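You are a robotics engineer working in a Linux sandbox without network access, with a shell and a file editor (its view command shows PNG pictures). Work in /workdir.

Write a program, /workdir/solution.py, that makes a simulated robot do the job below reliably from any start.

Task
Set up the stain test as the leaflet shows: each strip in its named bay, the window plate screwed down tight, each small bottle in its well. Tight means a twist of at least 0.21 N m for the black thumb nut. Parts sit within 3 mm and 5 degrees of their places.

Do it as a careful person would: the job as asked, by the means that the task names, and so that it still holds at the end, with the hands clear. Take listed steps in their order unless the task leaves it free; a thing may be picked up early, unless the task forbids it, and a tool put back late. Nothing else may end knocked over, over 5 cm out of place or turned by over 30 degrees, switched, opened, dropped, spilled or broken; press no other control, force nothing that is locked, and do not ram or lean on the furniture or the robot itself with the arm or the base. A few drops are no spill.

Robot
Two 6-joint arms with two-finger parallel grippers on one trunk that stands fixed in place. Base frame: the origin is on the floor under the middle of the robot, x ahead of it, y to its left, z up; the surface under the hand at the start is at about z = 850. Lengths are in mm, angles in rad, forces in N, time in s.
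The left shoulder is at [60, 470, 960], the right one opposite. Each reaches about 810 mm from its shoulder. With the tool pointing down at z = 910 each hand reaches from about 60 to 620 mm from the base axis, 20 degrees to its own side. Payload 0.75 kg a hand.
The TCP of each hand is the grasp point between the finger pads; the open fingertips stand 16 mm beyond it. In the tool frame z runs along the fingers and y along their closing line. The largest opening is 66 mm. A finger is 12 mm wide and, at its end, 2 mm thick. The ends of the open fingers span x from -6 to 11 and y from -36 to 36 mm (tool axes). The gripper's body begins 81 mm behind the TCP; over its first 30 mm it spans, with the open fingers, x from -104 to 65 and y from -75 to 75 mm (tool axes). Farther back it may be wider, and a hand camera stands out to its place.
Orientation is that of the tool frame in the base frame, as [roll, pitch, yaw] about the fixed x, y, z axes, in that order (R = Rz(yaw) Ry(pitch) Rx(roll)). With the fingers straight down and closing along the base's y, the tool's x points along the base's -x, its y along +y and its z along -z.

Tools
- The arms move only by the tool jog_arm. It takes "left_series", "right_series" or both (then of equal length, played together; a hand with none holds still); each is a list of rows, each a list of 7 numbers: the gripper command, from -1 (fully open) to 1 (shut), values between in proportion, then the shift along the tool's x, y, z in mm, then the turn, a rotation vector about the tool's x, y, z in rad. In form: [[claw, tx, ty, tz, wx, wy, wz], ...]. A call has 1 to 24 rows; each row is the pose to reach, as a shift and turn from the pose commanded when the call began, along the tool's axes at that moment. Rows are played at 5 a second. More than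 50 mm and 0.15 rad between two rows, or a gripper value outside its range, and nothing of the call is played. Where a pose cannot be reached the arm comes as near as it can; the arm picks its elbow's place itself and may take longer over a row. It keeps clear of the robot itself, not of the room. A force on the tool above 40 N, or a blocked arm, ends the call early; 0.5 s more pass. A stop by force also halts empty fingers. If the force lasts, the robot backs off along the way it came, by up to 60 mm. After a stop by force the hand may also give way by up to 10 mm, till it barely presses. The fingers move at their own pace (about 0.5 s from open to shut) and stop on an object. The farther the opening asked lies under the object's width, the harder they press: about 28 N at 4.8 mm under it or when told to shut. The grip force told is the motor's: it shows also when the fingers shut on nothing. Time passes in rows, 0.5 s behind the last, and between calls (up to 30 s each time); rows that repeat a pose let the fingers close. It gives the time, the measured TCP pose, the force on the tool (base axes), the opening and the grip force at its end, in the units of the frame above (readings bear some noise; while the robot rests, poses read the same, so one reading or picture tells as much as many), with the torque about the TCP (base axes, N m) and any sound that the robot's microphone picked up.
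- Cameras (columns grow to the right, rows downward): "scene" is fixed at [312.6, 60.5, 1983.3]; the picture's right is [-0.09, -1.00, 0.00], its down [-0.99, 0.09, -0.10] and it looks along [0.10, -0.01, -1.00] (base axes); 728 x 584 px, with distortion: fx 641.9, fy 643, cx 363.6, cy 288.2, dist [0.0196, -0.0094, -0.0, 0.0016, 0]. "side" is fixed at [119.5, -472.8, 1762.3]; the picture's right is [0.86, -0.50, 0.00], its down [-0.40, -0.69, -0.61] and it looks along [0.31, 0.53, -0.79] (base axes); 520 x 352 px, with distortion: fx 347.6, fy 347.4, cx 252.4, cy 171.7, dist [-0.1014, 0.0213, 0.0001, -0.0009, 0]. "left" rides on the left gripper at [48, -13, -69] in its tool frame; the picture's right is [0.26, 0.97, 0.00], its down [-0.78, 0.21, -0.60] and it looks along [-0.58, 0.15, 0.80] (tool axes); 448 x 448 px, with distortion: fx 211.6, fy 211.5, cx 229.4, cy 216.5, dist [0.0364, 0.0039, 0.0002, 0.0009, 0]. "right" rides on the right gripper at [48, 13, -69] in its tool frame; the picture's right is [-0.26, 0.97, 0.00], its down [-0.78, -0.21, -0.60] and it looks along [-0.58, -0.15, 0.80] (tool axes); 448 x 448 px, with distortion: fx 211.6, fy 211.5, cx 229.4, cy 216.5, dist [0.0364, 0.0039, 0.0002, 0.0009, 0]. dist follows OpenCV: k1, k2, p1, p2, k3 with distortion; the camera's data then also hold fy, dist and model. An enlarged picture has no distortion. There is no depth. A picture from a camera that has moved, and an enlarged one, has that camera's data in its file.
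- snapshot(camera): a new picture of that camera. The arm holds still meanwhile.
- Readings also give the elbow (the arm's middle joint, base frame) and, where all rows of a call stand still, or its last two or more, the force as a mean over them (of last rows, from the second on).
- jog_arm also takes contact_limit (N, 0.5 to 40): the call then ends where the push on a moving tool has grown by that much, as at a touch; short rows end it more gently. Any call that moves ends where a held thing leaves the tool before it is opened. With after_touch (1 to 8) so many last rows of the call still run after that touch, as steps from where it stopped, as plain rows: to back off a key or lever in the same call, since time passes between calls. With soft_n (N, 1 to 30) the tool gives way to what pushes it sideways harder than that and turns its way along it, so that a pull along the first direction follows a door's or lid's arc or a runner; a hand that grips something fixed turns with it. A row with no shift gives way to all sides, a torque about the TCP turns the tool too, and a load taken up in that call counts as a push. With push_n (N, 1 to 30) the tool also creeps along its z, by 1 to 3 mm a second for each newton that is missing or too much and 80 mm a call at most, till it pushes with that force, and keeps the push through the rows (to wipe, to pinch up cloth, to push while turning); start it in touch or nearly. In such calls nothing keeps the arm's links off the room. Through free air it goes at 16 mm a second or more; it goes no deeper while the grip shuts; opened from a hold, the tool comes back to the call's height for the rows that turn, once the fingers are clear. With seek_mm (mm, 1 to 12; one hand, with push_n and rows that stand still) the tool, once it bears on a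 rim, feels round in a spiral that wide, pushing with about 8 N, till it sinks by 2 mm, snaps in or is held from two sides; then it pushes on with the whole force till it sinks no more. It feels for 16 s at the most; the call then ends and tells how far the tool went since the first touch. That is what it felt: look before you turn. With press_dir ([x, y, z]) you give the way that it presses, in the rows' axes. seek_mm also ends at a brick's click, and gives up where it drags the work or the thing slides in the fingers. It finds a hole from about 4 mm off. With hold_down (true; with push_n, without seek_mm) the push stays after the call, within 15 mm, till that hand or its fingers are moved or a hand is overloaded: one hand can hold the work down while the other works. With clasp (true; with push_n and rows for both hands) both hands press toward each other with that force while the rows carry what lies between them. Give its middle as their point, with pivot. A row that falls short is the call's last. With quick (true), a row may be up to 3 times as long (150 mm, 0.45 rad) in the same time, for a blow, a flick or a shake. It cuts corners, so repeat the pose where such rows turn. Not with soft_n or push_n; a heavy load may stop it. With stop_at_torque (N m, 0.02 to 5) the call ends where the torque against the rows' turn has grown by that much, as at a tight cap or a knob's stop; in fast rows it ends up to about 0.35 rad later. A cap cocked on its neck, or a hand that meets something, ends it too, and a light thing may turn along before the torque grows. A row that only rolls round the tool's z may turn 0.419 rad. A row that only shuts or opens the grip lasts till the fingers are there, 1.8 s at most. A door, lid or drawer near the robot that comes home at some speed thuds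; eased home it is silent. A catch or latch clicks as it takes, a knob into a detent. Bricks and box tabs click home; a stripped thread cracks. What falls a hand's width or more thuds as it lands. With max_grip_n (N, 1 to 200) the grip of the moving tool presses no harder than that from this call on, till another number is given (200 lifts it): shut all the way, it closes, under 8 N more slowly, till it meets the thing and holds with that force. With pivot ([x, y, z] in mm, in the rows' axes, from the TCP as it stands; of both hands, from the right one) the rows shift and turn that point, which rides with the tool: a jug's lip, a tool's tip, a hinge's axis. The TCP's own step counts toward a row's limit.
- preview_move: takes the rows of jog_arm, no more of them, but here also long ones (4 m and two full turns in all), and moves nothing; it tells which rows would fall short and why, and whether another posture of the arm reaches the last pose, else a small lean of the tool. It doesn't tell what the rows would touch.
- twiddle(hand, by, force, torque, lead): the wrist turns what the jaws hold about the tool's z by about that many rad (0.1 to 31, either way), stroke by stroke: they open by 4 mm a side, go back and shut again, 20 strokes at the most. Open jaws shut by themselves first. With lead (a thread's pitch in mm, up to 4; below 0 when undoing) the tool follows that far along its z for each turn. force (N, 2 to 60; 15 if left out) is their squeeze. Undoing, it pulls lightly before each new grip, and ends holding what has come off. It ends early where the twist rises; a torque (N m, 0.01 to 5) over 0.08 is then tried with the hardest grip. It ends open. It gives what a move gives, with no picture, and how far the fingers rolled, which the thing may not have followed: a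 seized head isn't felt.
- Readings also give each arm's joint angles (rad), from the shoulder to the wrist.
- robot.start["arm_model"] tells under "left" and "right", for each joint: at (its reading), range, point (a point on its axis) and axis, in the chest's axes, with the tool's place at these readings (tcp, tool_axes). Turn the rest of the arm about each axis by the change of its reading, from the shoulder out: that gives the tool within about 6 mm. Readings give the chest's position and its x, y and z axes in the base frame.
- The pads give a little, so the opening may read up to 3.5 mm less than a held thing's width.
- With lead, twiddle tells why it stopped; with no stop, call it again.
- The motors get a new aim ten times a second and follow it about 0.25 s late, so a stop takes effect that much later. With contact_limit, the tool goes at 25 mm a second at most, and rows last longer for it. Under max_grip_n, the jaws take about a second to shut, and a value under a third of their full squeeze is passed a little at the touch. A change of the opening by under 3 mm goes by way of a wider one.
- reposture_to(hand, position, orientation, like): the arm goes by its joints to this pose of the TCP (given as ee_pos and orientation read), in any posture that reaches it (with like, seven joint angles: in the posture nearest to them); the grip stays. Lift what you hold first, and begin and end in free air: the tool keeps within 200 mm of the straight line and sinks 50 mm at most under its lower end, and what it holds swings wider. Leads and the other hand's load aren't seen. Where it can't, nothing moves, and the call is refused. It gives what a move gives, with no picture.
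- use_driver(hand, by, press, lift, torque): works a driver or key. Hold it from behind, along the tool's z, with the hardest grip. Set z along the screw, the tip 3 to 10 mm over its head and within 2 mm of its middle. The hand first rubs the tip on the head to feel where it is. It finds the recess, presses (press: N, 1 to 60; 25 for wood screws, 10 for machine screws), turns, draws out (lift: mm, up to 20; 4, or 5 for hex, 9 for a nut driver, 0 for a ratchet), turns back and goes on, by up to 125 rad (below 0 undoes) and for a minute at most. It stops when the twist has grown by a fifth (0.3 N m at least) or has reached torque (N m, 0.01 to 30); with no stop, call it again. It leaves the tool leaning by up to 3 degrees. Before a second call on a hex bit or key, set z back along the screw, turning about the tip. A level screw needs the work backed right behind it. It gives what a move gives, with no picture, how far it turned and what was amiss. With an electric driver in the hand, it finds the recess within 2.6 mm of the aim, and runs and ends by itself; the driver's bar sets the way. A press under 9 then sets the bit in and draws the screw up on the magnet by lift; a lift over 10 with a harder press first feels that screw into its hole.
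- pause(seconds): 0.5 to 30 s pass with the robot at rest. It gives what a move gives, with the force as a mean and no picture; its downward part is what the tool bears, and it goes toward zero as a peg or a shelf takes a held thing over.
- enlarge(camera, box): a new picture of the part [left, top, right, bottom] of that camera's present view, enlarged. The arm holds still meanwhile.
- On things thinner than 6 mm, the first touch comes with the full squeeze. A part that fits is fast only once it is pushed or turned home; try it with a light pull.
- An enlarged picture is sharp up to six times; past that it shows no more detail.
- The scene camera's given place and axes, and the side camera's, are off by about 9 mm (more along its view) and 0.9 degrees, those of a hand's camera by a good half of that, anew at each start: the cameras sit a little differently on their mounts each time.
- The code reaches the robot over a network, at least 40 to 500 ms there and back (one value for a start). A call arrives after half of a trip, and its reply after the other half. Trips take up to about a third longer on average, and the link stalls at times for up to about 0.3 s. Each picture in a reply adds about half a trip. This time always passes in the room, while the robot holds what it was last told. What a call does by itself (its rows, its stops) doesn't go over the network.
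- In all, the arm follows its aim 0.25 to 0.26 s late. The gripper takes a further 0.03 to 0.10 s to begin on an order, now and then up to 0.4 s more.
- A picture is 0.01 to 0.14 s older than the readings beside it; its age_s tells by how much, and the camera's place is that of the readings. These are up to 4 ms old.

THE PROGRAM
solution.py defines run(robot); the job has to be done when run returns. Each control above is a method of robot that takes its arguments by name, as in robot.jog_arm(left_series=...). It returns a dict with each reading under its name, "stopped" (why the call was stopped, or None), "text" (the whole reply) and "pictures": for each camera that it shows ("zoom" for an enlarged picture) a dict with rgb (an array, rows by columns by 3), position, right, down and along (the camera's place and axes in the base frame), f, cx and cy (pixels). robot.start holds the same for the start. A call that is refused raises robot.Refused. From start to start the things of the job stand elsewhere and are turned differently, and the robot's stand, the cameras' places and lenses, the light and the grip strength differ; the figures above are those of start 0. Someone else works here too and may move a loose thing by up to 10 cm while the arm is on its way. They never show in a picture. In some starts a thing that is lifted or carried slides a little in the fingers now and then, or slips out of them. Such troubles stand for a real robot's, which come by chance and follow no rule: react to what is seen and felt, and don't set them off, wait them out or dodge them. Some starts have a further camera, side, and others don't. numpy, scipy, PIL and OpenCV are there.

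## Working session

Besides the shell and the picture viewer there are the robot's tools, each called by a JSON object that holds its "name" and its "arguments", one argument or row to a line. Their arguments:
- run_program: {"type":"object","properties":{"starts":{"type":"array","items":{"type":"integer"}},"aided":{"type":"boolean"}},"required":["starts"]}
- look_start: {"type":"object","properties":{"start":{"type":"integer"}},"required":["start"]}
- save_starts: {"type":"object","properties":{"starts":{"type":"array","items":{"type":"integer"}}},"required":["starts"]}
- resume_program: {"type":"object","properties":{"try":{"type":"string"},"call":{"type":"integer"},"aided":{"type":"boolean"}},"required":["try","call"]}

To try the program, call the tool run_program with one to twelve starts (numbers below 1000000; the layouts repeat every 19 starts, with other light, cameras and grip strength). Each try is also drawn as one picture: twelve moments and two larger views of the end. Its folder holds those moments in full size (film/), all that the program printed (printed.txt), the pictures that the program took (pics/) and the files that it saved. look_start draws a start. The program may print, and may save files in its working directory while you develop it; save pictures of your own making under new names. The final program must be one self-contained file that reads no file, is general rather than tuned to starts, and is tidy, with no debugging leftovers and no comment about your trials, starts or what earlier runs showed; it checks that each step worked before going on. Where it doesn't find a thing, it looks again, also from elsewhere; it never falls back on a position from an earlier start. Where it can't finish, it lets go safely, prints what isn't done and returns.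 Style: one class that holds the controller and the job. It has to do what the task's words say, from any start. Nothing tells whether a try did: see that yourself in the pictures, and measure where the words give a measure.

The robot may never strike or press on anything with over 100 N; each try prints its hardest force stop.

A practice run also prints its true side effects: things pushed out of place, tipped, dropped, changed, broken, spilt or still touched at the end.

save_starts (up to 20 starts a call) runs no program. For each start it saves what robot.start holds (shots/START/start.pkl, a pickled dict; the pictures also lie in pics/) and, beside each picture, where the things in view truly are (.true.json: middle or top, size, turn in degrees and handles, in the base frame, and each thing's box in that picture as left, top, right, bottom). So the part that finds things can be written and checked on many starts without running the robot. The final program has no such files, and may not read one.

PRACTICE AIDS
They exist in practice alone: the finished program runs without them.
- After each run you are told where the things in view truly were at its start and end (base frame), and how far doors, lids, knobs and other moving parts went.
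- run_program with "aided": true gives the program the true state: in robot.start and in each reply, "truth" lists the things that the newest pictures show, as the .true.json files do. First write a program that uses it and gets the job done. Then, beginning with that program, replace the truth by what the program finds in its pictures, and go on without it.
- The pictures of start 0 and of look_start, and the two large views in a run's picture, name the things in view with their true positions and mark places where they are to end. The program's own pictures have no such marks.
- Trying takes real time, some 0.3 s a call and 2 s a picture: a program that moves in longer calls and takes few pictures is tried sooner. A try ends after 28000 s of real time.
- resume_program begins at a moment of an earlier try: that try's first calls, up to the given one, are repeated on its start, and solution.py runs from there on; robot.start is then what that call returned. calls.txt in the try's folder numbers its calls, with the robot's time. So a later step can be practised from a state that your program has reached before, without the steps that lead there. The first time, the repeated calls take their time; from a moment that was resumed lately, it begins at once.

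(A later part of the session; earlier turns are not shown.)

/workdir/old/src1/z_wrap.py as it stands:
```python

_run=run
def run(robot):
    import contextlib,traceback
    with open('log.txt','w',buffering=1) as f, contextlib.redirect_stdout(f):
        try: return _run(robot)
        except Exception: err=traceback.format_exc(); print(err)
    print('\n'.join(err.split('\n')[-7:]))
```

```bash
cd /workdir; cat src/h1_move.py src/e_things.py src/f_room.py
```

```text
    # ------------------------------------------------------------ moving

    def send(self, arm, aims, hold=1, **options):
        """Plays the tool's aims as rows. Tells whether a stop on torque ended them; other stops are setbacks."""
        rows, last = [], arm.aim
        for aim in aims:
            step = gap(last, aim)
            n = int(max(norm(step[:3]) / 48, norm(step[3:]) / 0.145)) + 1
            rows += [blend(last, aim, (i + 1) / n) for i in range(n)]
            last = aim
        rows += [last] * hold
        while rows:
            count = 24 if len(rows) <= 24 else 20
            part, rows = rows[:count], rows[count:]
            series = [np.r_[arm.grip, T[:3, 3], rot_log(T[:3, :3])].tolist() for T in inv(arm.aim) @ part]
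            stopped = self.call("jog_arm", **{arm.hand + "_series": series}, **options)["stopped"]
            arm.aim = forward(arm.hand, self.joints(arm.hand)) if stopped else part[-1]
            if stopped and "stop_at_torque" in options and "torque" in stopped:
                return True
            if stopped:
                raise Setback(f"the {arm.hand} arm was stopped: {stopped}")
        return False

    def anchor(self, arm):
        """Sets the arm's aim anew where it stands, so that the program and the robot agree on it."""
        aim = forward(arm.hand, np.maximum(self.joints(arm.hand) + arm.bias, JOINT_LOW - 0.1))
        self.call("reposture_to", hand=arm.hand, position=aim[:3, 3].tolist(),
                  orientation=Rotation.from_matrix(aim[:3, :3]).as_euler("xyz").tolist(),
                  like=list(self.reading[arm.hand + "_joint angles"]))
        arm.aim = aim

    def grip(self, arm, opening):
        arm.grip = grip_for(opening)
        self.send(arm, [], hold=2)

    def swing(self, arm, postures):
        """Goes by the joints through postures."""
        aims, last, q = [], inverse(arm.hand, arm.aim), self.joints(arm.hand)
        for posture in postures:
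            goal = posture + arm.bias + BAND * np.sign(posture - q)
            n = int(np.abs((goal - last) * LEVERS).max() / 38) + 1
            aims += list(forward(arm.hand, np.linspace(last, goal, n + 1)[[*range(1, n + 1), n]]))
            last, q = goal, posture
        self.send(arm, aims)
        if np.abs(self.lead(arm) - arm.bias).max() > 0.08:
            raise Setback(f"the {arm.hand} arm did not get where it was sent")

    def line(self, arm, *poses, step=8, push=0.0, drag=0.0, free=True, **options):
        """Goes straight through poses, each joint's aim leading it by its friction.

        With push it bears down with that force, and with drag it also pulls along its way with that force."""
        last = q = self.joints(arm.hand)
        lead, aims, start = arm.bias if push else self.lead(arm), [], self.tool(arm)
        for T in poses:
            d = gap(start, T)
            force = drag * np.r_[d[:2] / max(norm(d[:2]), 1), 0] - push * UP
            n = int(max(norm(d[:3]), 200 * norm(d[3:])) / step) + 1
            for goal in motor_angles(arm, np.array([blend(start, T, (i + 1) / n) for i in range(n)])):
                if leeway(goal).min() < -0.1:
                    raise Setback(f"the {arm.hand} arm can't reach that far")
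                moves = np.abs(goal - last) > SLACK
                lead, last = np.where(moves, arm.bias + BAND * np.sign(goal - last), lead), np.where(moves, goal, last)
                if push:
                    lead[1], last = arm.bias[1] + BAND[1], goal
                aims.append(last + lead + jacobian(arm.hand, goal)[:3].T @ force / STIFFNESS)
            start = T
        tight = self.send(arm, forward(arm.hand, np.array(aims)), **options)
        if free and not push:
            self.learn(arm, lead, last != q)
        return tight

    def learn(self, arm, expected, moved):
        """Corrects each joint's bias from where it came to rest in free air."""
        lead, at_edge = self.lead(arm), np.abs(expected - arm.bias) > 0.95 * BAND
        bias = arm.bias + 0.7 * np.where(at_edge & moved, lead - expected, 0)
        arm.bias = np.clip(np.clip(bias, lead - 1.3 * BAND - 0.002, lead + 1.3 * BAND + 0.002), -0.06, 0.06)

    def settle(self, arm, T, mm=1.0, deg=0.5, tries=3, step=10):
        """Goes straight to T and trims the joints till the tool is that near it."""
        self.line(arm, T, step=step)
        scale = np.array([mm, mm, max(mm, 2), max(deg, 1) * DEG, max(deg, 1) * DEG, deg * DEG])
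        for _ in range(tries):
            q, miss = self.joints(arm.hand), gap(self.tool(arm), T) / scale
            if np.abs(miss).max() < 1:
                break
            J = jacobian(arm.hand, q) / scale[:, None]
            change = np.linalg.solve(J.T @ J + np.diag(1 / EASE ** 2), J.T @ miss)
            moves, lead = np.abs(change) > SLACK, arm.bias + BAND * np.sign(change)
            self.send(arm, [forward(arm.hand, q + np.where(moves, change + lead, self.lead(arm)))])
            self.learn(arm, lead, moves)

    def raised(self, arm, T, height):
        """The pose above T from which the shoulder alone brings the tool down to it."""
        q = motor_angles(arm, T)
        q[1] += height / jacobian(arm.hand, q)[2, 1]
        return true_tool(arm, q)

    def rise(self, arm, height=RISE):
        """Lifts the tool straight up, as far as the arm reaches."""
        T = self.tool(arm)
        up = shifted(T, height * UP)
        if leeway(motor_angles(arm, up)).min() < 0:
            up = self.raised(arm, T, height)
        lead = np.where(np.arange(6) == 1, arm.bias - BAND, self.lead(arm))
        self.send(arm, [forward(arm.hand, self.joints(arm.hand) + lead)])
        self.line(arm, up, step=12)

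    def obstacles(self, arm, *but, margin=0.0):
        """What an arm has to keep clear of: shapes, poses and margins."""
        other = next(a for a in self.arms if a is not arm)
        centres, radii = arm_balls(other, self.joints(other.hand)[None], self.tool(other)[None], OPENING)
        bodies = self.bench + [(block((centres[0] - radii[:, None]).min(0), (centres[0] + radii[:, None]).max(0)), np.eye(4))]
        bodies += [(block(at - [80, 80, 200], at + [80, 80, 40]), np.eye(4)) for at in SHOULDER.values()]
        return ([(shape, pose, margin) for shape, pose in bodies]
                + [(t.shape, t.pose, margin + (0 if t.mounted or t is self.plank else 3))
                   for t in self.known(arm.load, *but)])

    def detours(self, start, goal):
        """Ways between two postures, as lists of postures between them, the shorter ones first."""
        def lifted(q, by, scatter=0.0):
            q = q + by * np.array([0, -1.2, 0.5, 0, 0.7, 0]) + scatter * self.random.normal(size=6) * [1, 0.5, 1, 1, 1, 1]
            return np.clip(q, JOINT_LOW + 0.05, JOINT_HIGH - 0.05)

        yield []
        for by in (0.08, 0.16, 0.26, 0.4, 0.6):
            yield from ([lifted((start + goal) / 2, by)], [lifted(start, by)], [lifted(goal, by)],
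                        [lifted(start, by), lifted(goal, by)])
        for by in np.linspace(0.1, 0.6, 80):
            yield [lifted(q, by * self.random.uniform(0.3, 1), by / 3) for q in (start, (start + goal) / 2, goal)]

    def travel(self, arm, goal):
        """Goes to a posture by a way on which the arm and its load keep their distance from everything."""
        self.anchor(arm)
        start, effects = self.joints(arm.hand), error_effects(arm, goal)[:3]
        doubt = 2 * np.sqrt(np.linalg.eigvalsh(effects @ arm.cov @ effects.T)[-1])
        obstacles = self.obstacles(arm, margin=max(0.0, doubt - 10))
        load = apply(arm.in_hand, arm.load.outline) if arm.load else np.zeros((0, 3))
        best, least = None, np.inf
        for between in self.detours(start, goal):
            way = [start, *between, goal]
            q = np.vstack([np.linspace(a, b, int(np.abs((b - a) * LEVERS).max() / 18) + 2) for a, b in zip(way, way[1:])])
            centres, radii = arm_balls(arm, q, true_tool(arm, q), self.opening(arm), load)
            room = gaps(centres, radii, obstacles)
            wanted = np.minimum(22, np.min([room[i] + 0.25 * norm(centres - centres[i], axis=-1) for i in (0, -1)], 0))
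            short = (wanted - room).max()
            if short < least:
                best, least = way[1:], short
            if short < 2:
                break
        if least > 12:
            raise Setback(f"no clear way for the {arm.hand} arm")
        self.swing(arm, best)

    def park(self, arm):
        if np.abs(self.joints(arm.hand) - PARKED[arm.hand]).max() > 0.1:
            self.travel(arm, PARKED[arm.hand])


# ---------------------------------------------------------------- the things of the job
# Each has its origin under its middle. The plank lies along its y; a strip, the plate and its rest along their x.

TABLE = 850.0
PLANK_TOP, STRIP_TOP, PLATE_TOP, STUD_TOP, STUD_Y = 40.0, 65.0, 73.0, 87.0, 125.0
BAYS = dict(plastic=75.0, pine=0.0, composite=-75.0)
WELLS = dict(red=(20.0, 185.0), yellow=(20.0, -185.0))
# A thumb nut: how far it drops over its stud, its pitch, the angle between its flats, the opening that clears it,
# the turns that bring it near the plate, and the twist aimed at (N m; at least 0.21 is asked for).
NUT_DROP, THREAD_PITCH, FLAT, NUT_OPENING, RUN_DOWN, TIGHT = 7.0, 1.25, 36 * DEG, 46.0, 5.2, 0.34
FINGER_TIP = np.array([[-0.2, 0, 16], [9.8, 0, 16], [9.8, 1.8, 16], [-0.2, 2, 16]])
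FINGER_BASE = np.array([[-25.5, 7, -55], [20.6, 5.7, -38], [20.6, 25.3, -38], [-25.5, 25, -55]])


def plank_shape():
    bays = [box_outline(0, y, 101, 51) for y in BAYS.values()]
    return ([prism("wood", box_outline(0, 0, 140, 440), 0, PLANK_TOP, bevel=3.5, step=5),
             prism("black", box_outline(0, 0, 116.2, 215.1), PLANK_TOP, PLANK_TOP + 5, bays)]
            + [prism(colour, round_outline(*at, 27.8), PLANK_TOP, PLANK_TOP + 16, [round_outline(*at, 23.5)])
               for colour, at in WELLS.items()]
            + [prism("steel", round_outline(0, y, 4), PLANK_TOP, STUD_TOP, use_edges=False) for y in (STUD_Y, -STUD_Y)])


def strip_shape(material):
    return [prism(material, box_outline(0, 0, 100, 50), 0, 25, bevel=2)]


def plate_shape():
    holes = [round_outline(x, 0, 4.75, 16) for x in (STUD_Y, -STUD_Y)] + [round_outline(x, 0, 16) for x in BAYS.values()]
    return [prism("metal", box_outline(0, 0, 283.5, 50), 0, 8, holes, top_only=True)]


def rest_shape():
    return [prism("wood", box_outline(x, 0, length, width), 0, 14, bevel=1)
            for x, length, width in ((105, 12, 70), (-105, 12, 70), (0, 198, 20))]


def nut_shape():
    return [prism("black", round_outline(0, 0, 16, 10), 6, 18, bevel=0.3, step=2),
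            prism("black", round_outline(0, 0, 8, 16), 0, 6)]


def bottle_shape(colour):
    return [prism(colour, round_outline(0, 0, 22.2), 0, 99.2, bevel=2.6),
            prism(colour, round_outline(0, 0, 17.2), 97, 117.6, bevel=1), cone(colour, 117.6, 5.8, 140, 2.45)]


def upper_part(shape, z):
    """The shape without its edges below z."""
    return [Record(**{**vars(part), "edges": part.edges[part.edges[:, 2] >= z]}) for part in shape]


def block(low, high):
    """A box to keep clear of; what is seen against it has edges of no set colour."""
    (x, y, _), (length, width, _) = np.add(low, high) / 2, np.subtract(high, low)
    return [prism("paper", box_outline(x, y, length, width), low[2], high[2], use_edges=False)]


def both_fingers(points, opening):
    return [(points + [0, opening / 2, 0]) * [1, side, 1] for side in (1, -1)]


def finger_shape(opening):
    outline = (17, -38), (22, -45), (22, -56), (19, -81), (-23, -81), (-24, -58), (-15, -52)
    root = np.array([[x, y, z] for x, z in outline for y in (5, 25)])
    return ([wedge("finger", *ends) for ends in zip(both_fingers(FINGER_TIP, opening), both_fingers(FINGER_BASE, opening))]
            + [hull("finger", corners) for corners in both_fingers(root, opening)])


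def grasp(lean, offset, low):
    """The tool's pose on a thing: closing along its y, leaning about that, the fingers' lowest corner at height low."""
    tip = [offset + 7 * np.sin(lean), 0, low + 5 * abs(np.sin(lean))]
    return frame(rot([0, -lean, 0]) @ DOWN, tip) @ flat(-4.8, 0, -16)


def grasps_round(centres, past, sides=(0,)):
    """Grasps from all round, with the fingertips so far past a centre; sides turn their closing line about x."""
    return [frame(rot([side * DEG, 0, 0]) @ rot([0, lean * DEG, 0]) @ DOWN, centre) @ flat(-4.8, 0, past - 16)
            for centre, side, lean in product(centres, sides, range(0, 360, 15))]


def bulk(part):
    """Points that fill a part."""
    axes = [np.linspace(-half, half, 2 * int(half / 5) + 3) for half in part.half]
    points = part.centre + np.stack(np.meshgrid(*axes), -1).reshape(-1, 3)
    return points[(points @ part.planes[:, :3].T + part.planes[:, 3]).max(1) < 0.1]


def make_thing(name, shape, place=None, symmetry=1, falls=(), grasps=(), spares=(), rolls=(0,), ledges=(), let_fall=0.0):
    """A thing that looks the same in symmetry turns about its z, and that may also lie turned by falls (degrees).

    Its grasps are given by lean, offset and height; spares are for when none of them will do. On the way into its
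    place on the plank it may catch on ledges of the given heights. It is let go let_fall above that place."""
    corners, centre = np.vstack([part.corners for part in shape]), shape[0].centre
    rests = [rot(np.multiply(turn, DEG)) for turn in [(0, 0, 0), *falls]]
    grasps = [(lean * DEG, offset, low) for lean, offset, low in grasps]
    return Record(name=name, shape=shape, material=MATERIALS[shape[0].material], corners=corners, centre=centre,
                  size=np.ptp(corners, axis=0), bulk=np.vstack([bulk(part) for part in shape]),
                  outline=np.vstack([part.edges[::3, :3] for part in shape] + [corners[::3]]),
                  variants=np.array([flat(0, 0, 0, 2 * np.pi * i / symmetry) for i in range(symmetry)]),
                  rests=[frame(R, np.r_[-(R @ centre)[:2], -(corners @ R[2]).min()]) for R in rests],
                  grasps=np.array([grasp(*way) for way in grasps]), spares=np.reshape(spares, (-1, 4, 4)),
                  grasp_costs=np.array([(offset / 14) ** 2 + 0.3 * (lean < 0) for lean, offset, _ in grasps]),
                  rolls=np.multiply(rolls, DEG), place=place, ledges=ledges, let_fall=let_fall,
                  pose=None, doubtful=False, mounted=False, attempts=0, leave=0.0, turns=0.0, tight=False)


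def make_strip(material):
    return make_thing(f"{material} strip", strip_shape(material), flat(0, BAYS[material], PLANK_TOP), 2,
                      falls=[(90, 0, 0), (0, 90, 0)], grasps=product(range(-35, 51, 5), range(-28, 29, 14), [9]),
                      spares=grasps_round([(x, 0, 12.5) for x in (-25, 0, 25)], 3, (0, 90)),
                      rolls=(0, -8, 8, -15, 15, -22, 22), ledges=[5])


def make_plate():
    return make_thing("window plate", plate_shape(), flat(0, 0, STRIP_TOP, np.pi / 2), 2,
                      grasps=product(range(-35, 51, 5), (-12, 0, 12), [-2.5]),
                      spares=[grasp(lean * DEG, 0, 2.5) for lean in range(-35, 51, 5)], ledges=[22, 9], let_fall=5)


def make_nut():
    return make_thing("thumb nut", nut_shape(), None, 10, falls=[(90, 0, 0), (180, 0, 0)],
                      grasps=product(range(-35, 46, 5), [0], [5]), spares=grasps_round([(0, 0, 10)], 2.5), ledges=[NUT_DROP])


def make_bottle(sauce, colour):
    return make_thing(f"{sauce} bottle", bottle_shape(colour), flat(*WELLS[colour], PLANK_TOP), 24, falls=[(0, 90, 0)],
                      grasps=product(range(-35, 71, 5), [0], [58]), spares=grasps_round([(0, 0, 62)], 7), ledges=[16])


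def caught_poses(thing):
    """How a thing may lie against its place when it is caught on a ledge, all round or on one side."""
    for height in thing.ledges:
        yield flat(0, 0, height)
        for x, y in ((1, 0), (-1, 0), (0, 1), (0, -1)):
            yield frame(rot([y * height / thing.size[1], x * height / thing.size[0], 0]), height / 2 * UP)


def alike(thing, A, B):
    """Whether a thing looks nearly the same at two poses."""
    return (norm(apply(A - B, thing.centre)) < 4
            and np.einsum("ij,nij->n", A[:3, :3], (B @ thing.variants)[:, :3, :3]).max() > 1 + 2 * np.cos(9 * DEG))


def fallen(thing, pose, others):
    """The pose in which a thing, coming down from above pose, lies on the table or on other things."""
    points, centre = apply(pose, thing.bulk), apply(pose, thing.centre)
    sky = centre + 1e5 * UP
    floor = np.maximum(sky[2] - cast([(other.shape, other.pose) for other in others], sky, unit(points - sky))[0], TABLE)
    lifts = np.c_[np.ones(len(points)), (points - centre)[:, 1], (centre - points)[:, 0]]
    rise, *tilt = linprog([1, 0, 0], -lifts, points[:, 2] - floor, bounds=[(None, None), (-0.6, 0.6), (-0.6, 0.6)]).x
    return motion(np.r_[0, 0, rise, np.arctan(tilt), 0], centre) @ pose


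def bench(plank_pose, leaflet_y):
    """What stands round the work, as shapes and poses: the leaflet, the wall, and the eight-sided panel on its easel."""
    panel = block([-20, -378, -157], [40, 378, 157])
    return ([(block([0, -214, -100], [350, 214, 0]), plank_pose @ frame(rot([0, -54 * DEG, 0]), [88, leaflet_y, 0])),
             (block([295, -1500, 0], [500, 1500, 1000]), plank_pose), (block([-150, 700, 0], [300, 1100, 700]), plank_pose)]
            + [(panel, plank_pose @ frame(rot([turn * DEG, 0, 0]), [-145, 870, 365])) for turn in (-45, 0, 45)])

# ---------------------------------------------------------------- room and reach

ROOMY = 40.0
RISE, BACK_OFF = 35.0, 35.0
EXTRA_CARRY, USUAL_CROWDING = 7.0, 0.7


def finger_balls():
    u, v, w = (a.reshape(-1, 1) for a in np.meshgrid(np.linspace(0, 1, 5), [0, 1], np.linspace(0, 1, 9) ** 1.3))
    across = lambda c: (1 - v) * ((1 - u) * c[0] + u * c[1]) + v * ((1 - u) * c[3] + u * c[2])
    return (1 - w) * across(FINGER_TIP) + w * across(FINGER_BASE)


FINGER_BALLS = finger_balls()
FINGERS = slice(0, 2 * len(FINGER_BALLS))
BODY = slice(FINGERS.stop, None)


def arm_balls(arm, q, T, opening, load=np.zeros((0, 3))):
    """Balls that cover an arm, its hand and points of its load, for many postures: centres and radii."""
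    body = ([[x, y, -95, 26] for x in (-22, 6) for y in np.linspace(-48, 48, 5)]
            + [[x, y, z, 13] for x in (-30, -8, 14) for y in (-67, 67) for z in (-87, -104)]
            + [[x, y, z, 30] for x in (-85, -58) for y in (-10, 10) for z in (-112, -130)]
            + [[x, side * (opening / 2 + 15), -65, 18] for x in (-11, 9) for side in (1, -1)]
            + [[52, -13 * SIDE[arm.hand], -86, 19], [32, -13 * SIDE[arm.hand], -95, 18]]
            + [[0, 0, -140, 42], [0, 0, -170, 42], [0, 0, -TOOL_LENGTH, 42]])
    points = np.vstack(both_fingers(FINGER_BALLS, opening) + [load])
    local = np.vstack([np.c_[points, np.full(len(points), 2.0)], body])
    hand = local[:, :3] @ np.swapaxes(T[:, :3, :3], 1, 2) + T[:, None, :3, 3]
    wrist, c, foot = hand[:, -1:], chain(arm.hand, q + arm.errors[ZEROS]), motion(arm.errors[FOOT], SHOULDER[arm.hand])
    forearm = wrist + (apply(foot, c.elbow)[:, None] - wrist) * np.linspace(0, 1, 7)[1:, None]
    centres = np.concatenate([hand, forearm, apply(foot, c.crook)[:, None]], 1)
    return centres, np.r_[local[:, 3], 40, 36, 36, 40, 52, 60, 78]


def gaps(centres, radii, obstacles):
    """How far each ball is, up to ROOMY, from the table and from obstacles (shape, pose and margin)."""
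    points, radii = centres.reshape(-1, 3), np.broadcast_to(radii, centres.shape[:-1]).ravel()
    room = np.minimum(points[:, 2] - TABLE - radii, ROOMY)
    low, high = points.min(0) - radii.max() - ROOMY, points.max(0) + radii.max() + ROOMY
    for shape, pose, margin in obstacles:
        for part in shape:
            centre, extent = apply(pose, part.centre), np.abs(pose[:3, :3]) @ part.half + margin
            if (centre + extent < low).any() or (centre - extent > high).any():
                continue
            near = np.arange(len(points))
            for axis in (2, 1, 0):
                near = near[np.abs(points[near, axis] - centre[axis]) < extent[axis] + radii[near] + ROOMY]
            local = np.abs((points[near] - centre) @ pose[:3, :3])
            out = local - part.half
            if part.round:
                out = np.c_[np.hypot(local[:, 0], local[:, 1]) - part.half[0], out[:, 2]]
            distance = norm(np.maximum(out, 0), axis=1) + np.minimum(out.max(1), 0)
            room[near] = np.minimum(room[near], distance - radii[near] - margin)
    return room.reshape(centres.shape[:-1])


def depth_in(thing, pose, others):
    """How deep a thing at a pose would reach into the table or into the main parts of other things."""
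    return -gaps(apply(pose, thing.bulk), np.zeros(1), [(other.shape[:1], other.pose, 0) for other in others]).min()


def standoff(arm, T, back=BACK_OFF):
    """Where the tool comes from, and goes back to, when it works at T: above it, back along the fingers, in reach."""
    T = shifted(T, RISE * UP + back * unit(UP - T[:3, 2]))
    poses = np.array([shifted(T, way * unit((SHOULDER[arm.hand] - T[:3, 3]) * [1, 1, 0])) for way in range(0, 80, 4)])
    return poses[(leeway(motor_angles(arm, poses))[:, 2] > 0.15).argmax()]


def strain(arm, T):
    """How awkward tool poses are for an arm: leaning, stretched or near a joint's end; inf where out of reach."""
    q = motor_angles(arm, T, rounds=0)
    left = leeway(q)
    cost = ((np.pi - tilt_of(T)) / (25 * DEG)) ** 2 + 0.05 * (q[..., 3] ** 2 + q[..., 5] ** 2)
    cost += (np.maximum([0.3, 0.3, 0.6, 0.3, 0.3, 0.3] - left, 0) ** 2).sum(-1) / 0.25 ** 2
    return np.where(left.min(-1) > 0.05, cost, np.inf)


def work_strain(arm, T):
    """The strain of going down to tool poses from above."""
    cost, possible = np.full(T.shape[:-2], np.inf), (T[..., 2, 2] < -0.25) & (np.abs(T[..., 2, 1]) < 0.6)
    cost[possible] = strain(arm, T[possible])
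    possible = np.isfinite(cost)
    cost[possible] = (cost[possible] + strain(arm, shifted(T[possible], RISE * UP))) / 2
    return cost


def crowding(arm, T, opening, obstacles, lifts=(0, RISE / 2, RISE), leave=0.0):
    """How closely the arm passes obstacles at and above tool poses; inf where a margin falls short by over leave."""
    poses = np.concatenate([shifted(T, lift * UP) for lift in lifts])
    centres, radii = arm_balls(arm, motor_angles(arm, poses, rounds=0), poses, opening)
    room = np.where(centres[..., 2] > TABLE + 1.5, gaps(centres, radii, obstacles), -ROOMY)
    room = room.reshape(len(lifts), len(T), -1).min(0)
    closeness = np.minimum(room[:, FINGERS].min(1) / 1.3, room[:, BODY].min(1) / 6)
    cost = 2.5 * np.exp(-np.maximum(closeness, 0)) + 4 * np.maximum(-closeness, 0)
    return np.where(room.min(1) > -leave, cost, np.inf)


def cheapest_chain(costs, paid, ends, spots, stops=3):
    """The cheapest chain of carries to one of the ends, with at most so many stops at spots.

    costs tells what it costs to work at each node in each way (an arm and a grasp), paid what holding the thing in
    each way has cost so far. Gives the total and, for each carry, its way and the node where it ends."""
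    arrival = costs + paid
    end, way = np.unravel_index(arrival[ends].argmin(), (len(ends), len(paid)))
    total, carries = arrival[ends[end], way], [(way, ends[end])]
    if stops and len(spots):
        departure = costs[spots] + arrival[spots].min(1, keepdims=True) + EXTRA_CARRY
        longer, later = cheapest_chain(costs, departure.min(0), ends, spots, stops - 1)
        spot = spots[departure[:, later[0][0]].argmin()]
        if longer < total:
            total, carries = longer, [(arrival[spot].argmin(), spot)] + later
    return total, carries
```

```bash
cd /workdir; cat src/z_wrap.py t23.py; head -40 runs/031_start115/log.txt | cut -c1-200; ls runs/031_start115 runs/031_start115/pics | head -40
```

```text
# ======== development only
import pickle,time,sys
np.set_printoptions(precision=1,suppress=True,linewidth=200)
def fmt(t): return np.r_[t[:3],t[3:]/DEG]
_fit=fit; LAST=[None]; SHARES=[]
def fit(views,bodies,others,centre,cov,tries=3):
    r=_fit(views,bodies,others,centre,cov,tries); LAST[0]=(r,views[0],[(s,r.D@p) for s,p in bodies],others,views[0].pose.copy()); SHARES.append('%.2f'%r.share); return r
class Dev(StainTest):
    n=0; truth={}; depth=0; cap=3000; alltruth=[]
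    def say(s,*a): print('#%d t%.0f'%(s.n,s.reading['time']),' '*s.depth,*a)
    def call(s,name,**k):
        s.n+=1; held=[(a,a.load) for a in s.arms if a.load]
        if s.n>s.cap: raise SystemError('call cap')
        try: r=super().call(name,**k)
        except Setback:
            for a,t in held:
                if not a.load: s.fell=s.tool(a)@a.in_hand; s.say('FELL',t.name,s.fell[:3,3]-np.r_[s.plank.pose[:2,3],850])
            raise
        if name=='snapshot' and k['camera']=='scene': s.alltruth=r.get('truth',[])
        for t in r.get('truth',[]): s.truth[t['name']+('%d'%(t['centre'][2]>900)+'LR'[int(t['centre'][1]<s.plank.pose[1,3])] if 'nut' in t['name'] and s.plank.pose is not None else '')]=t
        x=[l for l in r['text'].split('\n') if not l.startswith(('left_','right_','chest','time','taken','truth','stops so far')) and 'joints allow' not in l and 'of its own' not in l]
        if x: s.say('   |',' | '.join(x)[:250])
        return r
    def true(s,t):
        w=t.name.split(); w=w[0] if w[-1] in('strip','bottle') else 'window' if w[-1]=='plate' else w[-1]
        c=[x for k,x in s.truth.items() if w in k]
        if not c or 'stain test plank' not in s.truth: return ''
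        p=s.pose_of(t); x=min(c,key=lambda x:norm(np.array(x['centre'])-p[:3,3])); P=s.truth['stain test plank']
        return 'TRUE %s y%d t%d'%((np.array(x['centre'])-[*P['centre'][:2],850]).astype(int).tolist(),x['yaw'],x['tilt'])
    def snap(s,tag,k=1.3):
        r,v,B,O,pose=LAST[0]; keep=v.pose; v.pose=pose
        im=cv2.resize(v.rgb[...,::-1],None,fx=k,fy=k,interpolation=cv2.INTER_CUBIC); t0=time.process_time()
        e=outline_samples(v,B,O,250)
        if len(e.points):
            o,m,_,_=find_edges(v,e,np.eye(4),4)
            for p,oo,mm in zip(project(v,e.points)[0],o,m):
                cv2.circle(im,tuple(int(x) for x in np.round(((p+.5)*k-.5)*16)),18,(0,255,0) if abs(oo)<1.3 and mm>2 else (0,0,255),-1,cv2.LINE_AA,4)
        v.pose=keep; cv2.imwrite('d%03d_%s.jpg'%(s.n,tag.split()[0]),im)
    def res(s): r=LAST[0][0]; return '%s sh%.2f n%d'%(fmt(r.twist),r.share,r.count)
    def observe(s,arm,view,thing,cov):
        ok=super().observe(arm,view,thing,cov); s.say('see',thing.name[:7],s.res(),'' if ok else 'FAIL'); s.snap(thing.name); return ok
    def see_fingers(s,arm):
        super().see_fingers(arm); s.say('FINGERS',fmt(gap(arm.given_mount,arm.mount)),s.res())
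    def see_load(s,arm,view):
        ok=super().see_load(arm,view); s.say('load',s.res(),'' if ok else 'FAIL'); s.snap('load'); return ok
    def search(s,view,tint,thing,others):
        p=super().search(view,tint,thing,others)
        if p is None or thing.pose is None or norm((p-thing.pose)[:3,3])>3: s.say('search',thing.name[:7],None if p is None else (p[:3,3],round(yaw_of(p)/DEG),round(tilt_of(p)/DEG)),'sh%.2f'%LAST[0][0].share)
        return p
    def best_pose(s,thing,guesses,views,view,marks):
        t0=time.process_time(); p=super().best_pose(thing,guesses,views,view,marks)
        s.say('INSPECT',thing.name,len(guesses),len(views),'at',guesses[0][:3,3],'->',None if p is None else (apply(p,thing.centre)-np.r_[s.plank.pose[:2,3],850],round(yaw_of(p)/DEG),round(tilt_of(p)/DEG)),'%.1fs'%(time.process_time()-t0))
        slim=lambda v: v and Record(**{**vars(v),'smooth':None})
        pickle.dump(dict(poses=[t.pose for t in s.loose],mounted=[t.mounted for t in s.loose],plank=s.plank.pose,rest=s.rest.pose,bench=s.bench[0][1],bare=s.bare.astype(np.float16),before=slim(s.sight_at_grip),scene=slim(view),views=[slim(v) for v in views],marks=marks.astype(np.float16),idx=[t is thing for t in s.loose].index(True),truth=s.alltruth,at=apply(guesses[0],thing.centre),result=p,last=s.lastpose,fell=getattr(s,'fell',None)),open('case%04d.pkl'%s.n,'wb'))
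        return p
    def track_down(s,thing,view,tint):
        s.say('TRACK',thing.name); s.dump('track'); s.lastpose=thing.pose
        try: super().track_down(thing,view,tint)
        finally: s.say('TRACKED',thing.name,thing.mounted,s.true(thing) if thing.pose is not None else None)
    def plan(s,thing,ends):
        t0=time.process_time(); c=super().plan(thing,ends)
        s.say('PLAN',thing.name,c and '%s n%d c%.1f lean %.0f off %.0f to %s'%(c.arm.hand,c.count,c.total,(180-tilt_of(c.grasp)/DEG)*np.sign(c.grasp[0,2]),apply(c.grasp,[4.8,0,9])[0],c.target[:3,3]),'%.1fs'%(time.process_time()-t0))
        return c
    def settle(s,arm,T,**k):
        n=s.n; super().settle(arm,T,**k); s.say('settle',s.n-n,fmt(gap(s.tool(arm),T)),'bias',(arm.bias*1000).round().astype(int))
    def swing(s,arm,ps):
        try: super().swing(arm,ps)
        finally: s.say('swing',arm.hand,len(ps),'miss',(1000*(ps[-1]-s.joints(arm.hand))).round().astype(int))
    def nip(s,arm,poses):
        n=s.n; s.log=[]; r=super().nip(arm,poses); s.say('NIP',r,'lean %.0f'%(180-tilt_of(poses[0])/DEG),' '.join(s.log)); return r
    def line(s,arm,*p,**k):
        r=super().line(arm,*p,**k)
        if k.get('free')==False:
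            x='%.2f/%.1f'%(s.reading[arm.hand+'_moment'][2],s.opening(arm)); s.log=getattr(s,'log',[])+[x]
            if 'stop_at_torque' in k: s.say('stroke',r,x,fmt(gap(s.tool(arm),p[-1]))[[0,1,2,5]])
        return r
    def screw(s,nut,t):
        try: super().screw(nut,t)
        finally: s.say('SCREW','%.2f'%nut.turns,nut.tight,s.true(nut))
    def plan_strokes(s,nut):
        p=super().plan_strokes(nut); s.say('PLAN strokes',p.arm.hand,'lean %.0f arc %.0f'%(180-tilt_of(p.grasp)/DEG,(p.first-p.last)/DEG)); return p
    def grip(s,arm,o):
        super().grip(arm,o); s.say('grip',o,s.opening(arm),s.reading[arm.hand+'_grasp_force'])
    def misfit(s,t,pose):
        m=super().misfit(t,pose); s.say('MISFIT',t.name[:7],'%.1f %.1f'%m,s.true(t)); return m
    def judge_seat(s,t,views):
        SHARES.clear()
        try: return super().judge_seat(t,views)
        finally: s.say('SEAT',len(views),t.name,t.mounted,s.res(),' '.join(SHARES),s.true(t)); s.snap('seat')
    def tighten(s):
        s.dump('tighten'); super().tighten()
    def survey(s):
        super().survey(); s.dump('survey')
    def dump(s,tag):
        pickle.dump({k:v for k,v in s.__dict__.items() if k not in('robot','reading','last_sight','sight_at_grip')},open('s%03d.pkl'%s.n,'wb')); s.say('STATE',tag)
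    @classmethod
    def resumed(c,robot,path):
        s=c.__new__(c); s.__dict__.update(pickle.load(open(path,'rb'))); s.robot,s.reading=robot,robot.start; return s
def run(robot):
    import contextlib,traceback
    with open('log.txt','w',buffering=1) as f, contextlib.redirect_stdout(f):
        err=''
        try: experiment(robot)
        except Exception: err=traceback.format_exc(); print(err)
    print('\n'.join(err.split('\n')[-5:])[-300:])
class Butter(Dev):
    """Practice only: lets each thing fall once on its way, to try the recovery."""
    cap=900
    def do_job(s):
        s.rng=np.random.default_rng(int(abs(s.reading['left_ee_pos'][0]*10)+abs(s.reading['right_ee_pos'][1]*1000))); s.todo=list(s.loose); s.armed=False
        s.screwed_down=True; s.given_up=[]; n=Counter()
        while steps:=[p for p in s.steps_left() if n[p[0]]<5]:
            try: steps[0][1]()
            except Setback as e:
                print('Trying again:',e); n[steps[0][0]]+=1
                if n[steps[0][0]]==5: print('Giving up:',steps[0][0])
                with suppress(Setback): s.recover()
        s.withdraw(); print('LEFT',[w for w,_ in s.steps_left()])
    def hover(s,arm,target):
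        s.armed=any(arm.load is t for t in s.todo) and s.rng.random()<0.8
        try: super().hover(arm,target)
        finally: s.armed=False
    def send(s,arm,aims,hold=1,**k):
        if s.armed and arm.load and len(aims)>3:
            t=arm.load; s.armed=False; s.todo=[x for x in s.todo if x is not t]
            super().send(arm,aims[:int(s.rng.uniform(0.15,0.98)*len(aims))+1],hold=0)
            s.fell=s.pose_of(t); s.say('DROP',t.name,s.fell[:3,3]-np.r_[s.plank.pose[:2,3],850],round(tilt_of(s.pose_of(t))/DEG)); fell=s.fell
            s.robot.jog_arm(**{arm.hand+'_series':[[-1,0,0,0,0,0,0]]*2}); s.n+=1
            g=arm.grip; arm.grip=-1; arm.load=None; s.rise(arm,70); arm.load=t; arm.grip=g
            try: s.send(arm,[],hold=4)
            finally: s.fell=fell
            return False
        return super().send(arm,aims,hold,**k)
# old cases with two views: new best_pose
from t21 import *
def load(f):
    d=pickle.load(open(f,'rb')); j=job(None); j.plank.pose=d['plank']; j.rest.pose=d['rest']; j.bench=bench(d['plank'],(inv(d['plank'])@d['bench'])[1,3]); j.bare=d['bare'].astype(float); j.random=np.random.default_rng(0)
    for t,p,m in zip(j.loose,d['poses'],d['mounted']): t.pose,t.mounted=p,m
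    for v in (d['views'] or [])+[d['scene'],d['before']]:
        if v is not None: v.smooth=cv2.GaussianBlur(v.rgb.astype(np.float32),(0,0),.8)
    j.sight_at_grip=d['before']; return d,j,j.loose[d['idx']]
if __name__=='__main__':
  for f in sys.argv[1:]:
    d,j,t=load(f)
    if not d['views']: continue
    j.look_round=lambda p: d['views'] if norm(p[:2]-d['true'][0][:2])<90 else []; j.other_views=lambda: iter([]); t0=time.time()
    try: j.track_down(t,d['scene'],tints(d['scene'])); print(f[6:-4],t.name,len(d['views']),apply(t.pose,t.centre)-d['true'][0],'tilt',round(tilt_of(t.pose)/DEG),d['true'][2],'%.1fs'%(time.time()-t0))
    except Setback as e: print(f,e)
#3 t8  swing left 2 miss [-8 13 -6  1  2 -3]
#6 t17  swing right 2 miss [ -8  21  -7   2  -3 -11]
#7 t17  search plank (array([515.2, -45.2, 830.7]), -180, 0) sh0.11
#7 t17  search window  (array([ 729.2, -164. ,  864. ]), 90, 0) sh0.55
#7 t17  search ketchup (array([ 443. , -309.9,  850. ]), 0, 0) sh0.88
#7 t17  search mustard (array([ 565.8, -513.3,  850. ]), 0, 0) sh0.82
#7 t17  search plastic (array([593. , 285.6, 850. ]), 13, 0) sh1.00
#7 t17  search pine st (array([383.5, 337. , 850. ]), 114, 0) sh1.00
#7 t17  search composi (array([359.5, 204. , 850. ]), 49, 0) sh1.00
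#7 t17  search thumb n (array([ 460.6, -411.2,  850. ]), 0, 0) sh0.87
#7 t17  search thumb n (array([595.1, 136.1, 850. ]), 0, 0) sh0.63
#7 t17  STATE survey
Trying again: the left hand can't get a view
#9 t26  STATE survey
Trying again: the left hand can't get a view
#11 t30  STATE survey
Trying again: the left hand can't get a view
#13 t35  STATE survey
Trying again: the left hand can't get a view
#15 t40  STATE survey
Trying again: the left hand can't get a view
Giving up: the hands are not calibrated
#17 t44  STATE survey
#17 t44  PLAN plastic strip None 1.3s
#17 t44  PLAN thumb nut None 1.4s
Trying again: no arm can carry the thumb nut
#19 t51  STATE survey
#19 t51  PLAN plastic strip None 1.2s
#19 t51  PLAN thumb nut None 1.2s
Trying again: no arm can carry the thumb nut
#21 t58  STATE survey
#21 t58  PLAN plastic strip None 1.1s
#21 t58  PLAN thumb nut None 1.5s
Trying again: no arm can carry the thumb nut
#23 t65  STATE survey
#23 t65  PLAN plastic strip None 1.3s
#23 t65  PLAN thumb nut None 1.3s
Trying again: no arm can carry the thumb nut
#25 t72  STATE survey
#25 t72  PLAN plastic strip None 1.2s
runs/031_start115:
calls.txt
film
film.png
log.txt
pics
printed.txt
s007.pkl
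s009.pkl
s011.pkl
s013.pkl
s015.pkl
s017.pkl
s019.pkl
s021.pkl
s023.pkl
s025.pkl
s027.pkl
s029.pkl
s031.pkl
s033.pkl
s035.pkl
s037.pkl
s039.pkl
s041.pkl
s043.pkl
s045.pkl
s047.pkl
s048.pkl
s049.pkl
s050.pkl
s051.pkl
s052.pkl
s053.pkl
s054.pkl
s055.pkl
s057.pkl
s058.pkl
solution.py
```

```bash
cd /workdir; cat src/c_vision.py t21.py; ls runs/031_start115/pics | head -3
```

```text
# ---------------------------------------------------------------- fitting shapes to pictures


def make_view(picture):
    """A pinhole view of a picture; pose takes camera axes (right, down, along) to the base frame.

    Its riders are the bodies that move with the camera, with their poses in its axes."""
    rgb, f = np.ascontiguousarray(picture["rgb"]), float(picture["f"])
    cx, cy = float(picture["cx"]), float(picture["cy"])
    if picture.get("dist") is not None:
        K = np.array([[f, 0, cx], [0, picture.get("fy", f), cy], [0, 0, 1]])
        maps = cv2.initUndistortRectifyMap(K, np.asarray(picture["dist"], float), None,
                                           np.array([[f, 0, cx], [0, f, cy], [0, 0, 1]]), rgb.shape[1::-1], cv2.CV_32F)
        rgb = cv2.remap(rgb, *maps, cv2.INTER_CUBIC, borderMode=cv2.BORDER_REPLICATE)
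    axes = np.array([picture["right"], picture["down"], picture["along"]], float).T
    u, _, vt = np.linalg.svd(axes)
    return Record(rgb=rgb, smooth=cv2.GaussianBlur(rgb.astype(np.float32), (0, 0), 0.8), f=f,
                  centre=np.array([cx, cy]), size=np.array(rgb.shape[1::-1]), riders=[],
                  pose=frame(u @ vt, picture["position"]))


def project(view, points):
    local = apply(inv(view.pose), points)
    return view.centre + view.f * local[..., :2] / np.maximum(local[..., 2:], 1e-3), local[..., 2]


def in_view(view, pixels, margin=0):
    return ((pixels >= margin) & (pixels <= view.size - 1 - margin)).all(-1)


def sample(image, pixels):
    pixels = np.asarray(pixels, np.float32)
    grid = pixels.reshape(len(pixels), -1, 2)
    values = cv2.remap(image, grid, None, cv2.INTER_LINEAR, borderMode=cv2.BORDER_REPLICATE)
    return values.reshape(pixels.shape[:-1] + image.shape[2:])


def span_inside(planes, origin, directions):
    """Where rays enter and leave a convex body."""
    rate = directions @ planes[:, :3].T
    t = -(planes[:, :3] @ origin + planes[:, 3]) / np.where(np.abs(rate) < 1e-9, 1e-9, rate)
    entering = rate <= -1e-9
    return np.where(entering, t, -np.inf).max(1), np.where(entering, np.inf, t).min(1)


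def cast(bodies, origin, directions):
    """First hit of each ray among bodies (pairs of shape and pose): distance, material and body number."""
    depth = np.full(len(directions), np.inf)
    material, owner = np.zeros(len(directions), int), np.full(len(directions), -1)
    for number, (shape, pose) in enumerate(bodies):
        o, d = apply(inv(pose), origin), directions @ pose[:3, :3]
        for part in shape:
            to = part.centre - o
            near = np.flatnonzero(to @ to - np.maximum(d @ to, 0) ** 2 < part.radius ** 2)
            enter, leave = span_inside(part.planes, o, d[near])
            for hole in part.holes:
                start, end = span_inside(hole, o, d[near])
                enter = np.where((start <= enter) & (enter < end), end, enter)
            hit = (enter < leave) & (enter > 0) & (enter < depth[near])
            depth[near[hit]], material[near[hit]], owner[near[hit]] = enter[hit], part.material, number
    return depth, material, owner


def contrast_table():
    """For each pair of materials the change of colour that marks their border (zero: no usable border)."""
    table = np.zeros((len(MATERIALS), len(MATERIALS), 3))
    for (i, a), (j, b) in product(enumerate(MATERIALS), repeat=2):
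        ca, cb = np.array(COLOURS[a], float), np.array(COLOURS[b], float)
        dark = [m in ("black", "finger") for m in (a, b)]
        if i == j or all(dark) or "steel" in (a, b) or (a == "black" and b in ("plastic", "pine", "composite")):
            continue
        if any(dark):
            table[i, j] = unit(ca - cb)
        elif a in ("red", "yellow") and b != a:
            table[i, j] = unit(unit(ca) * (unit(ca) @ cb) - cb)
        elif norm(unit(ca) - unit(cb)) > 0.13:
            table[i, j] = 1.6 * unit(unit(ca) - unit(cb))
    return table


CONTRAST = contrast_table()
METAL, FINGER, STEEL, PAPER, *BRIGHT = (MATERIALS.index(m) for m in ("metal", "finger", "steel", "paper", "red", "yellow"))


def outline_samples(view, bodies, others, limit=700):
    """The points of the bodies' outlines that the view shows, each with its normal and colour change."""
    origin, rows, kinds = view.pose[:3, 3], [], []
    for number, (shape, pose) in enumerate(bodies):
        R = pose[:3, :3]
        for part in shape:
            e = part.edges
            rows.append(np.c_[apply(pose, e[:, :3]), e[:, 3:6] @ R.T, e[:, 6:9] @ R.T, e[:, 9:], np.arange(len(e))])
            kinds += [(number, part.material)] * len(e)
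    e, kinds = np.vstack(rows), np.array(kinds)
    sight = e[:, :3] - origin
    across = np.cross(e[:, 3:6], unit(sight))
    normal = unit(across)
    facing = (normal * e[:, 6:9]).sum(1)
    crease = e[:, 9] < 0
    sideways = e[:, 6:9] - np.outer(np.ones(len(e)), bodies[0][1][:3, 2]) * (e[:, 6:9] @ bodies[0][1][:3, 2])[:, None]
    normal *= np.sign(np.where(crease, (normal * sideways).sum(1), facing))[:, None]
    distance = norm(sight, axis=1)
    lean = np.clip(e[:, 10] / np.maximum(distance * norm(across, axis=1), 1e-6), 0, 0.9)[:, None]
    inward = unit(sight - e[:, 3:6] * (sight * e[:, 3:6]).sum(1)[:, None])
    normal = normal * np.sqrt(1 - lean ** 2) - inward * lean
    points = e[:, :3] + normal * e[:, 10:11]
    pixels, depth = project(view, points)
    keep = np.flatnonzero((np.abs(facing) > e[:, 9]) & (depth > 15) & in_view(view, pixels, 4)
                          & (norm(across, axis=1) > 0.25))
    keep = keep[np.linspace(0, len(keep) - 1, min(len(keep), 2 * limit)).astype(int)]
    points, normal, kinds, distance = points[keep], normal[keep], kinds[keep], distance[keep]
    side = np.maximum(0.6 + 0.5 * np.minimum(e[keep, 10], 2), 2.0 * distance / view.f)[:, None] * normal
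    everything, n = [*bodies, *others, *((shape, view.pose @ pose) for shape, pose in view.riders)], len(points)
    probes = np.vstack([points - side, points + side, points + 2.5 * side, points - 2.0 * side])
    reach, material, owner = cast(everything, origin, unit(probes - origin))
    inner, outer = material[:n], material[n:2 * n]
    metal = ((inner == METAL) | (outer == METAL) | (outer == PAPER)) & ~np.isin(inner, BRIGHT)
    colour = CONTRAST[inner, outer]
    good = (owner[:n] == kinds[:, 0]) & (inner == kinds[:, 1]) & (reach[:n] > distance - 25)
    good &= (norm(colour, axis=1) > 0) | (metal & (outer != STEEL))
    good &= (reach[n:2 * n] > distance - 6) & (material[2 * n:3 * n] == outer) & (material[3 * n:] == inner)
    good &= (outer != FINGER) | (inner == FINGER)
    good = np.flatnonzero(good)
    good = good[np.linspace(0, len(good) - 1, min(len(good), limit)).astype(int)]
    return Record(points=points[good], normals=normal[good], colour=colour[good], metal=metal[good],
                  index=keep[good])


def image_normals(view, points, normals):
    pixels, depth = project(view, points)
    n = normals @ view.pose[:3, :3]
    return pixels, unit(n[:, :2]), view.f / np.maximum(depth * norm(n[:, :2], axis=1), 1e-3)


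def edge_response(change, samples):
    """How well changes of colour (samples by places by 3) fit the border expected at each sample."""
    return np.where(samples.metal[:, None], 0.8 * norm(change, axis=-1), np.einsum("nkc,nc->nk", change, samples.colour))


def find_edges(view, samples, D, reach):
    """Distance in pixels from each sample, moved by D, to its edge in the picture, and that edge's strength."""
    points, normals = apply(D, samples.points), samples.normals @ D[:3, :3].T
    pixels, across, scale = image_normals(view, points, normals)
    steps = np.arange(-int(reach) - 3, int(reach) + 4)
    line = pixels[:, None] + steps[None, :, None] * across[:, None]
    beside = 1.2 * across[:, None, ::-1] * [1, -1]
    profile = sum(sample(view.smooth, line + k * beside) for k in (-1, 0, 1)) / 3
    response = edge_response((profile[:, :-2] - profile[:, 2:]) / 2, samples)
    left, mid, right = response[:, :-2], response[:, 1:-1], response[:, 2:]
    offsets = steps[2:-2]
    merit = np.where((mid >= left) & (mid > right), np.sqrt(np.maximum(mid, 0)), 0) * np.exp(-0.7 * (offsets / reach) ** 2)
    rows, best = np.arange(len(points)), merit.argmax(1)
    l, m, r = left[rows, best], mid[rows, best], right[rows, best]
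    offset = offsets[best] + np.clip(0.5 * (l - r) / np.minimum(l - 2 * m + r, -1e-6), -0.5, 0.5)
    strength = np.where((merit[rows, best] > 0) & in_view(view, pixels, 3), m, 0)
    return offset, strength, points, normals * scale[:, None]


def best_shifts(view, samples, reach, count):
    """The picture shifts, up to reach pixels, at which the outline meets the most edges."""
    pick = np.linspace(0, len(samples.points) - 1, min(len(samples.points), 220)).astype(int)
    few = Record(colour=samples.colour[pick], metal=samples.metal[pick])
    pixels, across, _ = image_normals(view, samples.points[pick], samples.normals[pick])
    step = max(1.5, reach / 16)
    soft = cv2.GaussianBlur(view.smooth, (0, 0), 0.7 * step)
    axis = np.arange(-int(reach / step), int(reach / step) + 1) * step
    shifts = np.stack(np.meshgrid(axis, axis), -1).reshape(-1, 2)
    at, probe = pixels[:, None] + shifts, 1.3 * step * across[:, None]
    response = edge_response(sample(soft, at - probe) - sample(soft, at + probe), few)
    score = (np.clip(response / 45, -0.3, 1) * in_view(view, at)).mean(0) - 0.04 * (shifts ** 2).sum(1) / reach ** 2
    score = score.reshape(len(axis), -1)
    peaks = np.flatnonzero(score == ndimage.maximum_filter(score, 5))
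    return shifts[peaks[np.argsort(-score.ravel()[peaks])][:count]]


def refine(views, samples, twist, centre, prior, reaches):
    """Robust Gauss-Newton steps on the twist; returns it with the information that the edges gave."""
    information, found, total = np.zeros((6, 6)), 0.0, 0
    for reach in reaches:
        D = motion(twist, centre)
        J, offset, strength = [], [], []
        for view, s in zip(views, samples):
            if len(s.points):
                o, m, points, normals = find_edges(view, s, D, reach)
                J.append(np.c_[normals, np.cross(points - centre - twist[:3], normals)])
                offset.append(o)
                strength.append(m)
        J, offset, strength = np.vstack(J), np.concatenate(offset), np.concatenate(strength)
        trust = np.clip((strength - 1.2) / 5, 0, 1) / (0.25 + len(J) / 60)
        step = np.zeros(6)
        for width in np.array([1.0, 0.6, 0.4, 0.3]) * max(reach, 2.5):
            weight = trust / (1 + ((offset - J @ step) / width) ** 2) ** 2 * min(1, (4 / reach) ** 2)
            information = J.T @ (J * weight[:, None])
            step = np.linalg.solve(information + prior, J.T @ (weight * offset) - prior @ twist)
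        twist = twist + step
        found, total = ((strength > 2.0) / (1 + ((offset - J @ step) / 1.3) ** 4)).sum(), len(J)
    return Record(twist=twist, information=information, count=found, share=found / max(total, 1))


def fit(views, bodies, others, centre, cov, tries=3):
    """The rigid motion D of the bodies, about centre and within cov, that best explains the views.

    share is the part of the expected outline that was found, information what the edges tell of the twist."""
    centre, prior = np.asarray(centre, float), inv(cov)
    moved = lambda D: [(shape, D @ pose) for shape, pose in bodies]

    def samples_at(twist):
        D, sets = motion(twist, centre), []
        for view in views:
            s = outline_samples(view, moved(D), others)
            s.points, s.normals = apply(inv(D), s.points), s.normals @ D[:3, :3]
            sets.append(s)
        return sets

    best = Record(twist=np.zeros(6), information=np.zeros((6, 6)), count=0.0, share=0.0, merit=-np.inf)
    first = samples_at(best.twist)
    view, s = max(zip(views, first), key=lambda pair: len(pair[1].points))
    if len(s.points) >= 8:
        middle = s.points.mean(0)
        J = view.f / project(view, middle)[1] * view.pose[:3, :2].T @ move_twist(centre, middle)[:3]
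        seen = J @ cov @ J.T + 0.25 * np.eye(2)
        reach = float(np.clip(3 * np.sqrt(np.linalg.eigvalsh(seen)[-1]), 4, 0.3 * view.size[0]))
        for shift in best_shifts(view, s, reach, tries):
            twist = cov @ J.T @ np.linalg.solve(seen, shift)
            for reaches in ([min(12, 3 + reach / 3), min(8, 3 + reach / 6)], [6, 4], [3, 3]):
                sets = samples_at(twist)
                if sum(len(s.points) for s in sets) < 8:
                    break
                result = refine(views, sets, twist, centre, prior, reaches)
                twist = result.twist
            else:
                result.merit = result.share * min(1, result.count / 30) - 0.004 * twist @ prior @ twist
                best = max(best, result, key=lambda r: r.merit)
                if best.merit > 0.8:
                    break
    best.D, best.cov = motion(best.twist, centre), inv(best.information + prior)
    return best

# offline first survey on parked pictures of runs, compared with layout truth
from dev import *
import sys,re
class R:
    class Refused(Exception): pass
def job(f):
    j=StainTest.__new__(StainTest); j.plank, j.rest = make_thing("plank", plank_shape()), make_thing("plate rest", rest_shape())
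    j.plate, j.nuts = make_plate(), [make_nut(), make_nut()]
    j.strips = [make_strip(material) for material in BAYS]
    j.bottles = [make_bottle("ketchup", "red"), make_bottle("mustard", "yellow")]
    j.loose = [j.plate, *j.bottles, *j.strips, *j.nuts]; j.arms=[]
    j.bench, j.bare, j.last_sight, j.camera_fixes = [], None, None, {}
    j.snapshot=lambda cam: loadview(f); return j
if __name__=='__main__':
  for run in sys.argv[1:]:
    s=int(run.split('start')[1]); fs=sorted(glob.glob(run+'/pics/*_scene.png'))
    if len(fs)<2: continue
    j=job(fs[1]); T=truth(s); t0=time.time()
    try: view,tint=j.fixed_view('scene')
    except Setback as e: print(run,e); continue
    j.bare=bare_table(view,tint); out=[]; W=T['plank']@inv(j.plank.pose)
    for t in j.loose:
        j.find(view,tint,t)
        if t.pose is None: out.append(t.name[:4]+' NONE'); continue
        sh=fit([view],[(t.shape,t.pose)],j.backdrop(t),t.pose[:3,3],spread(.3,.3)).share
        keys=['nut0','nut1'] if 'nut' in t.name else ['plate'] if 'plate' in t.name else [t.material]
        e=min(norm((W@t.pose)[:2,3]-T[k][:2,3]) for k in keys); out.append('%s %.0f/%.2f%s'%(t.name[:2],e,sh,' !!!' if e>8 else ''))
    print(s,'plank %.0f %.1f'%(norm(j.plank.pose[:2,3]-T['plank'][:2,3]),yaw_of(j.plank.pose)/DEG),'leaf %.0f'%((W@j.bench[0][1])[1,3]-T['leaflet'][1,3]) if 'leaflet' in T else '',' | '.join(out),'%.1fs'%(time.time()-t0))
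000_left.json
000_left.png
000_right.json
```

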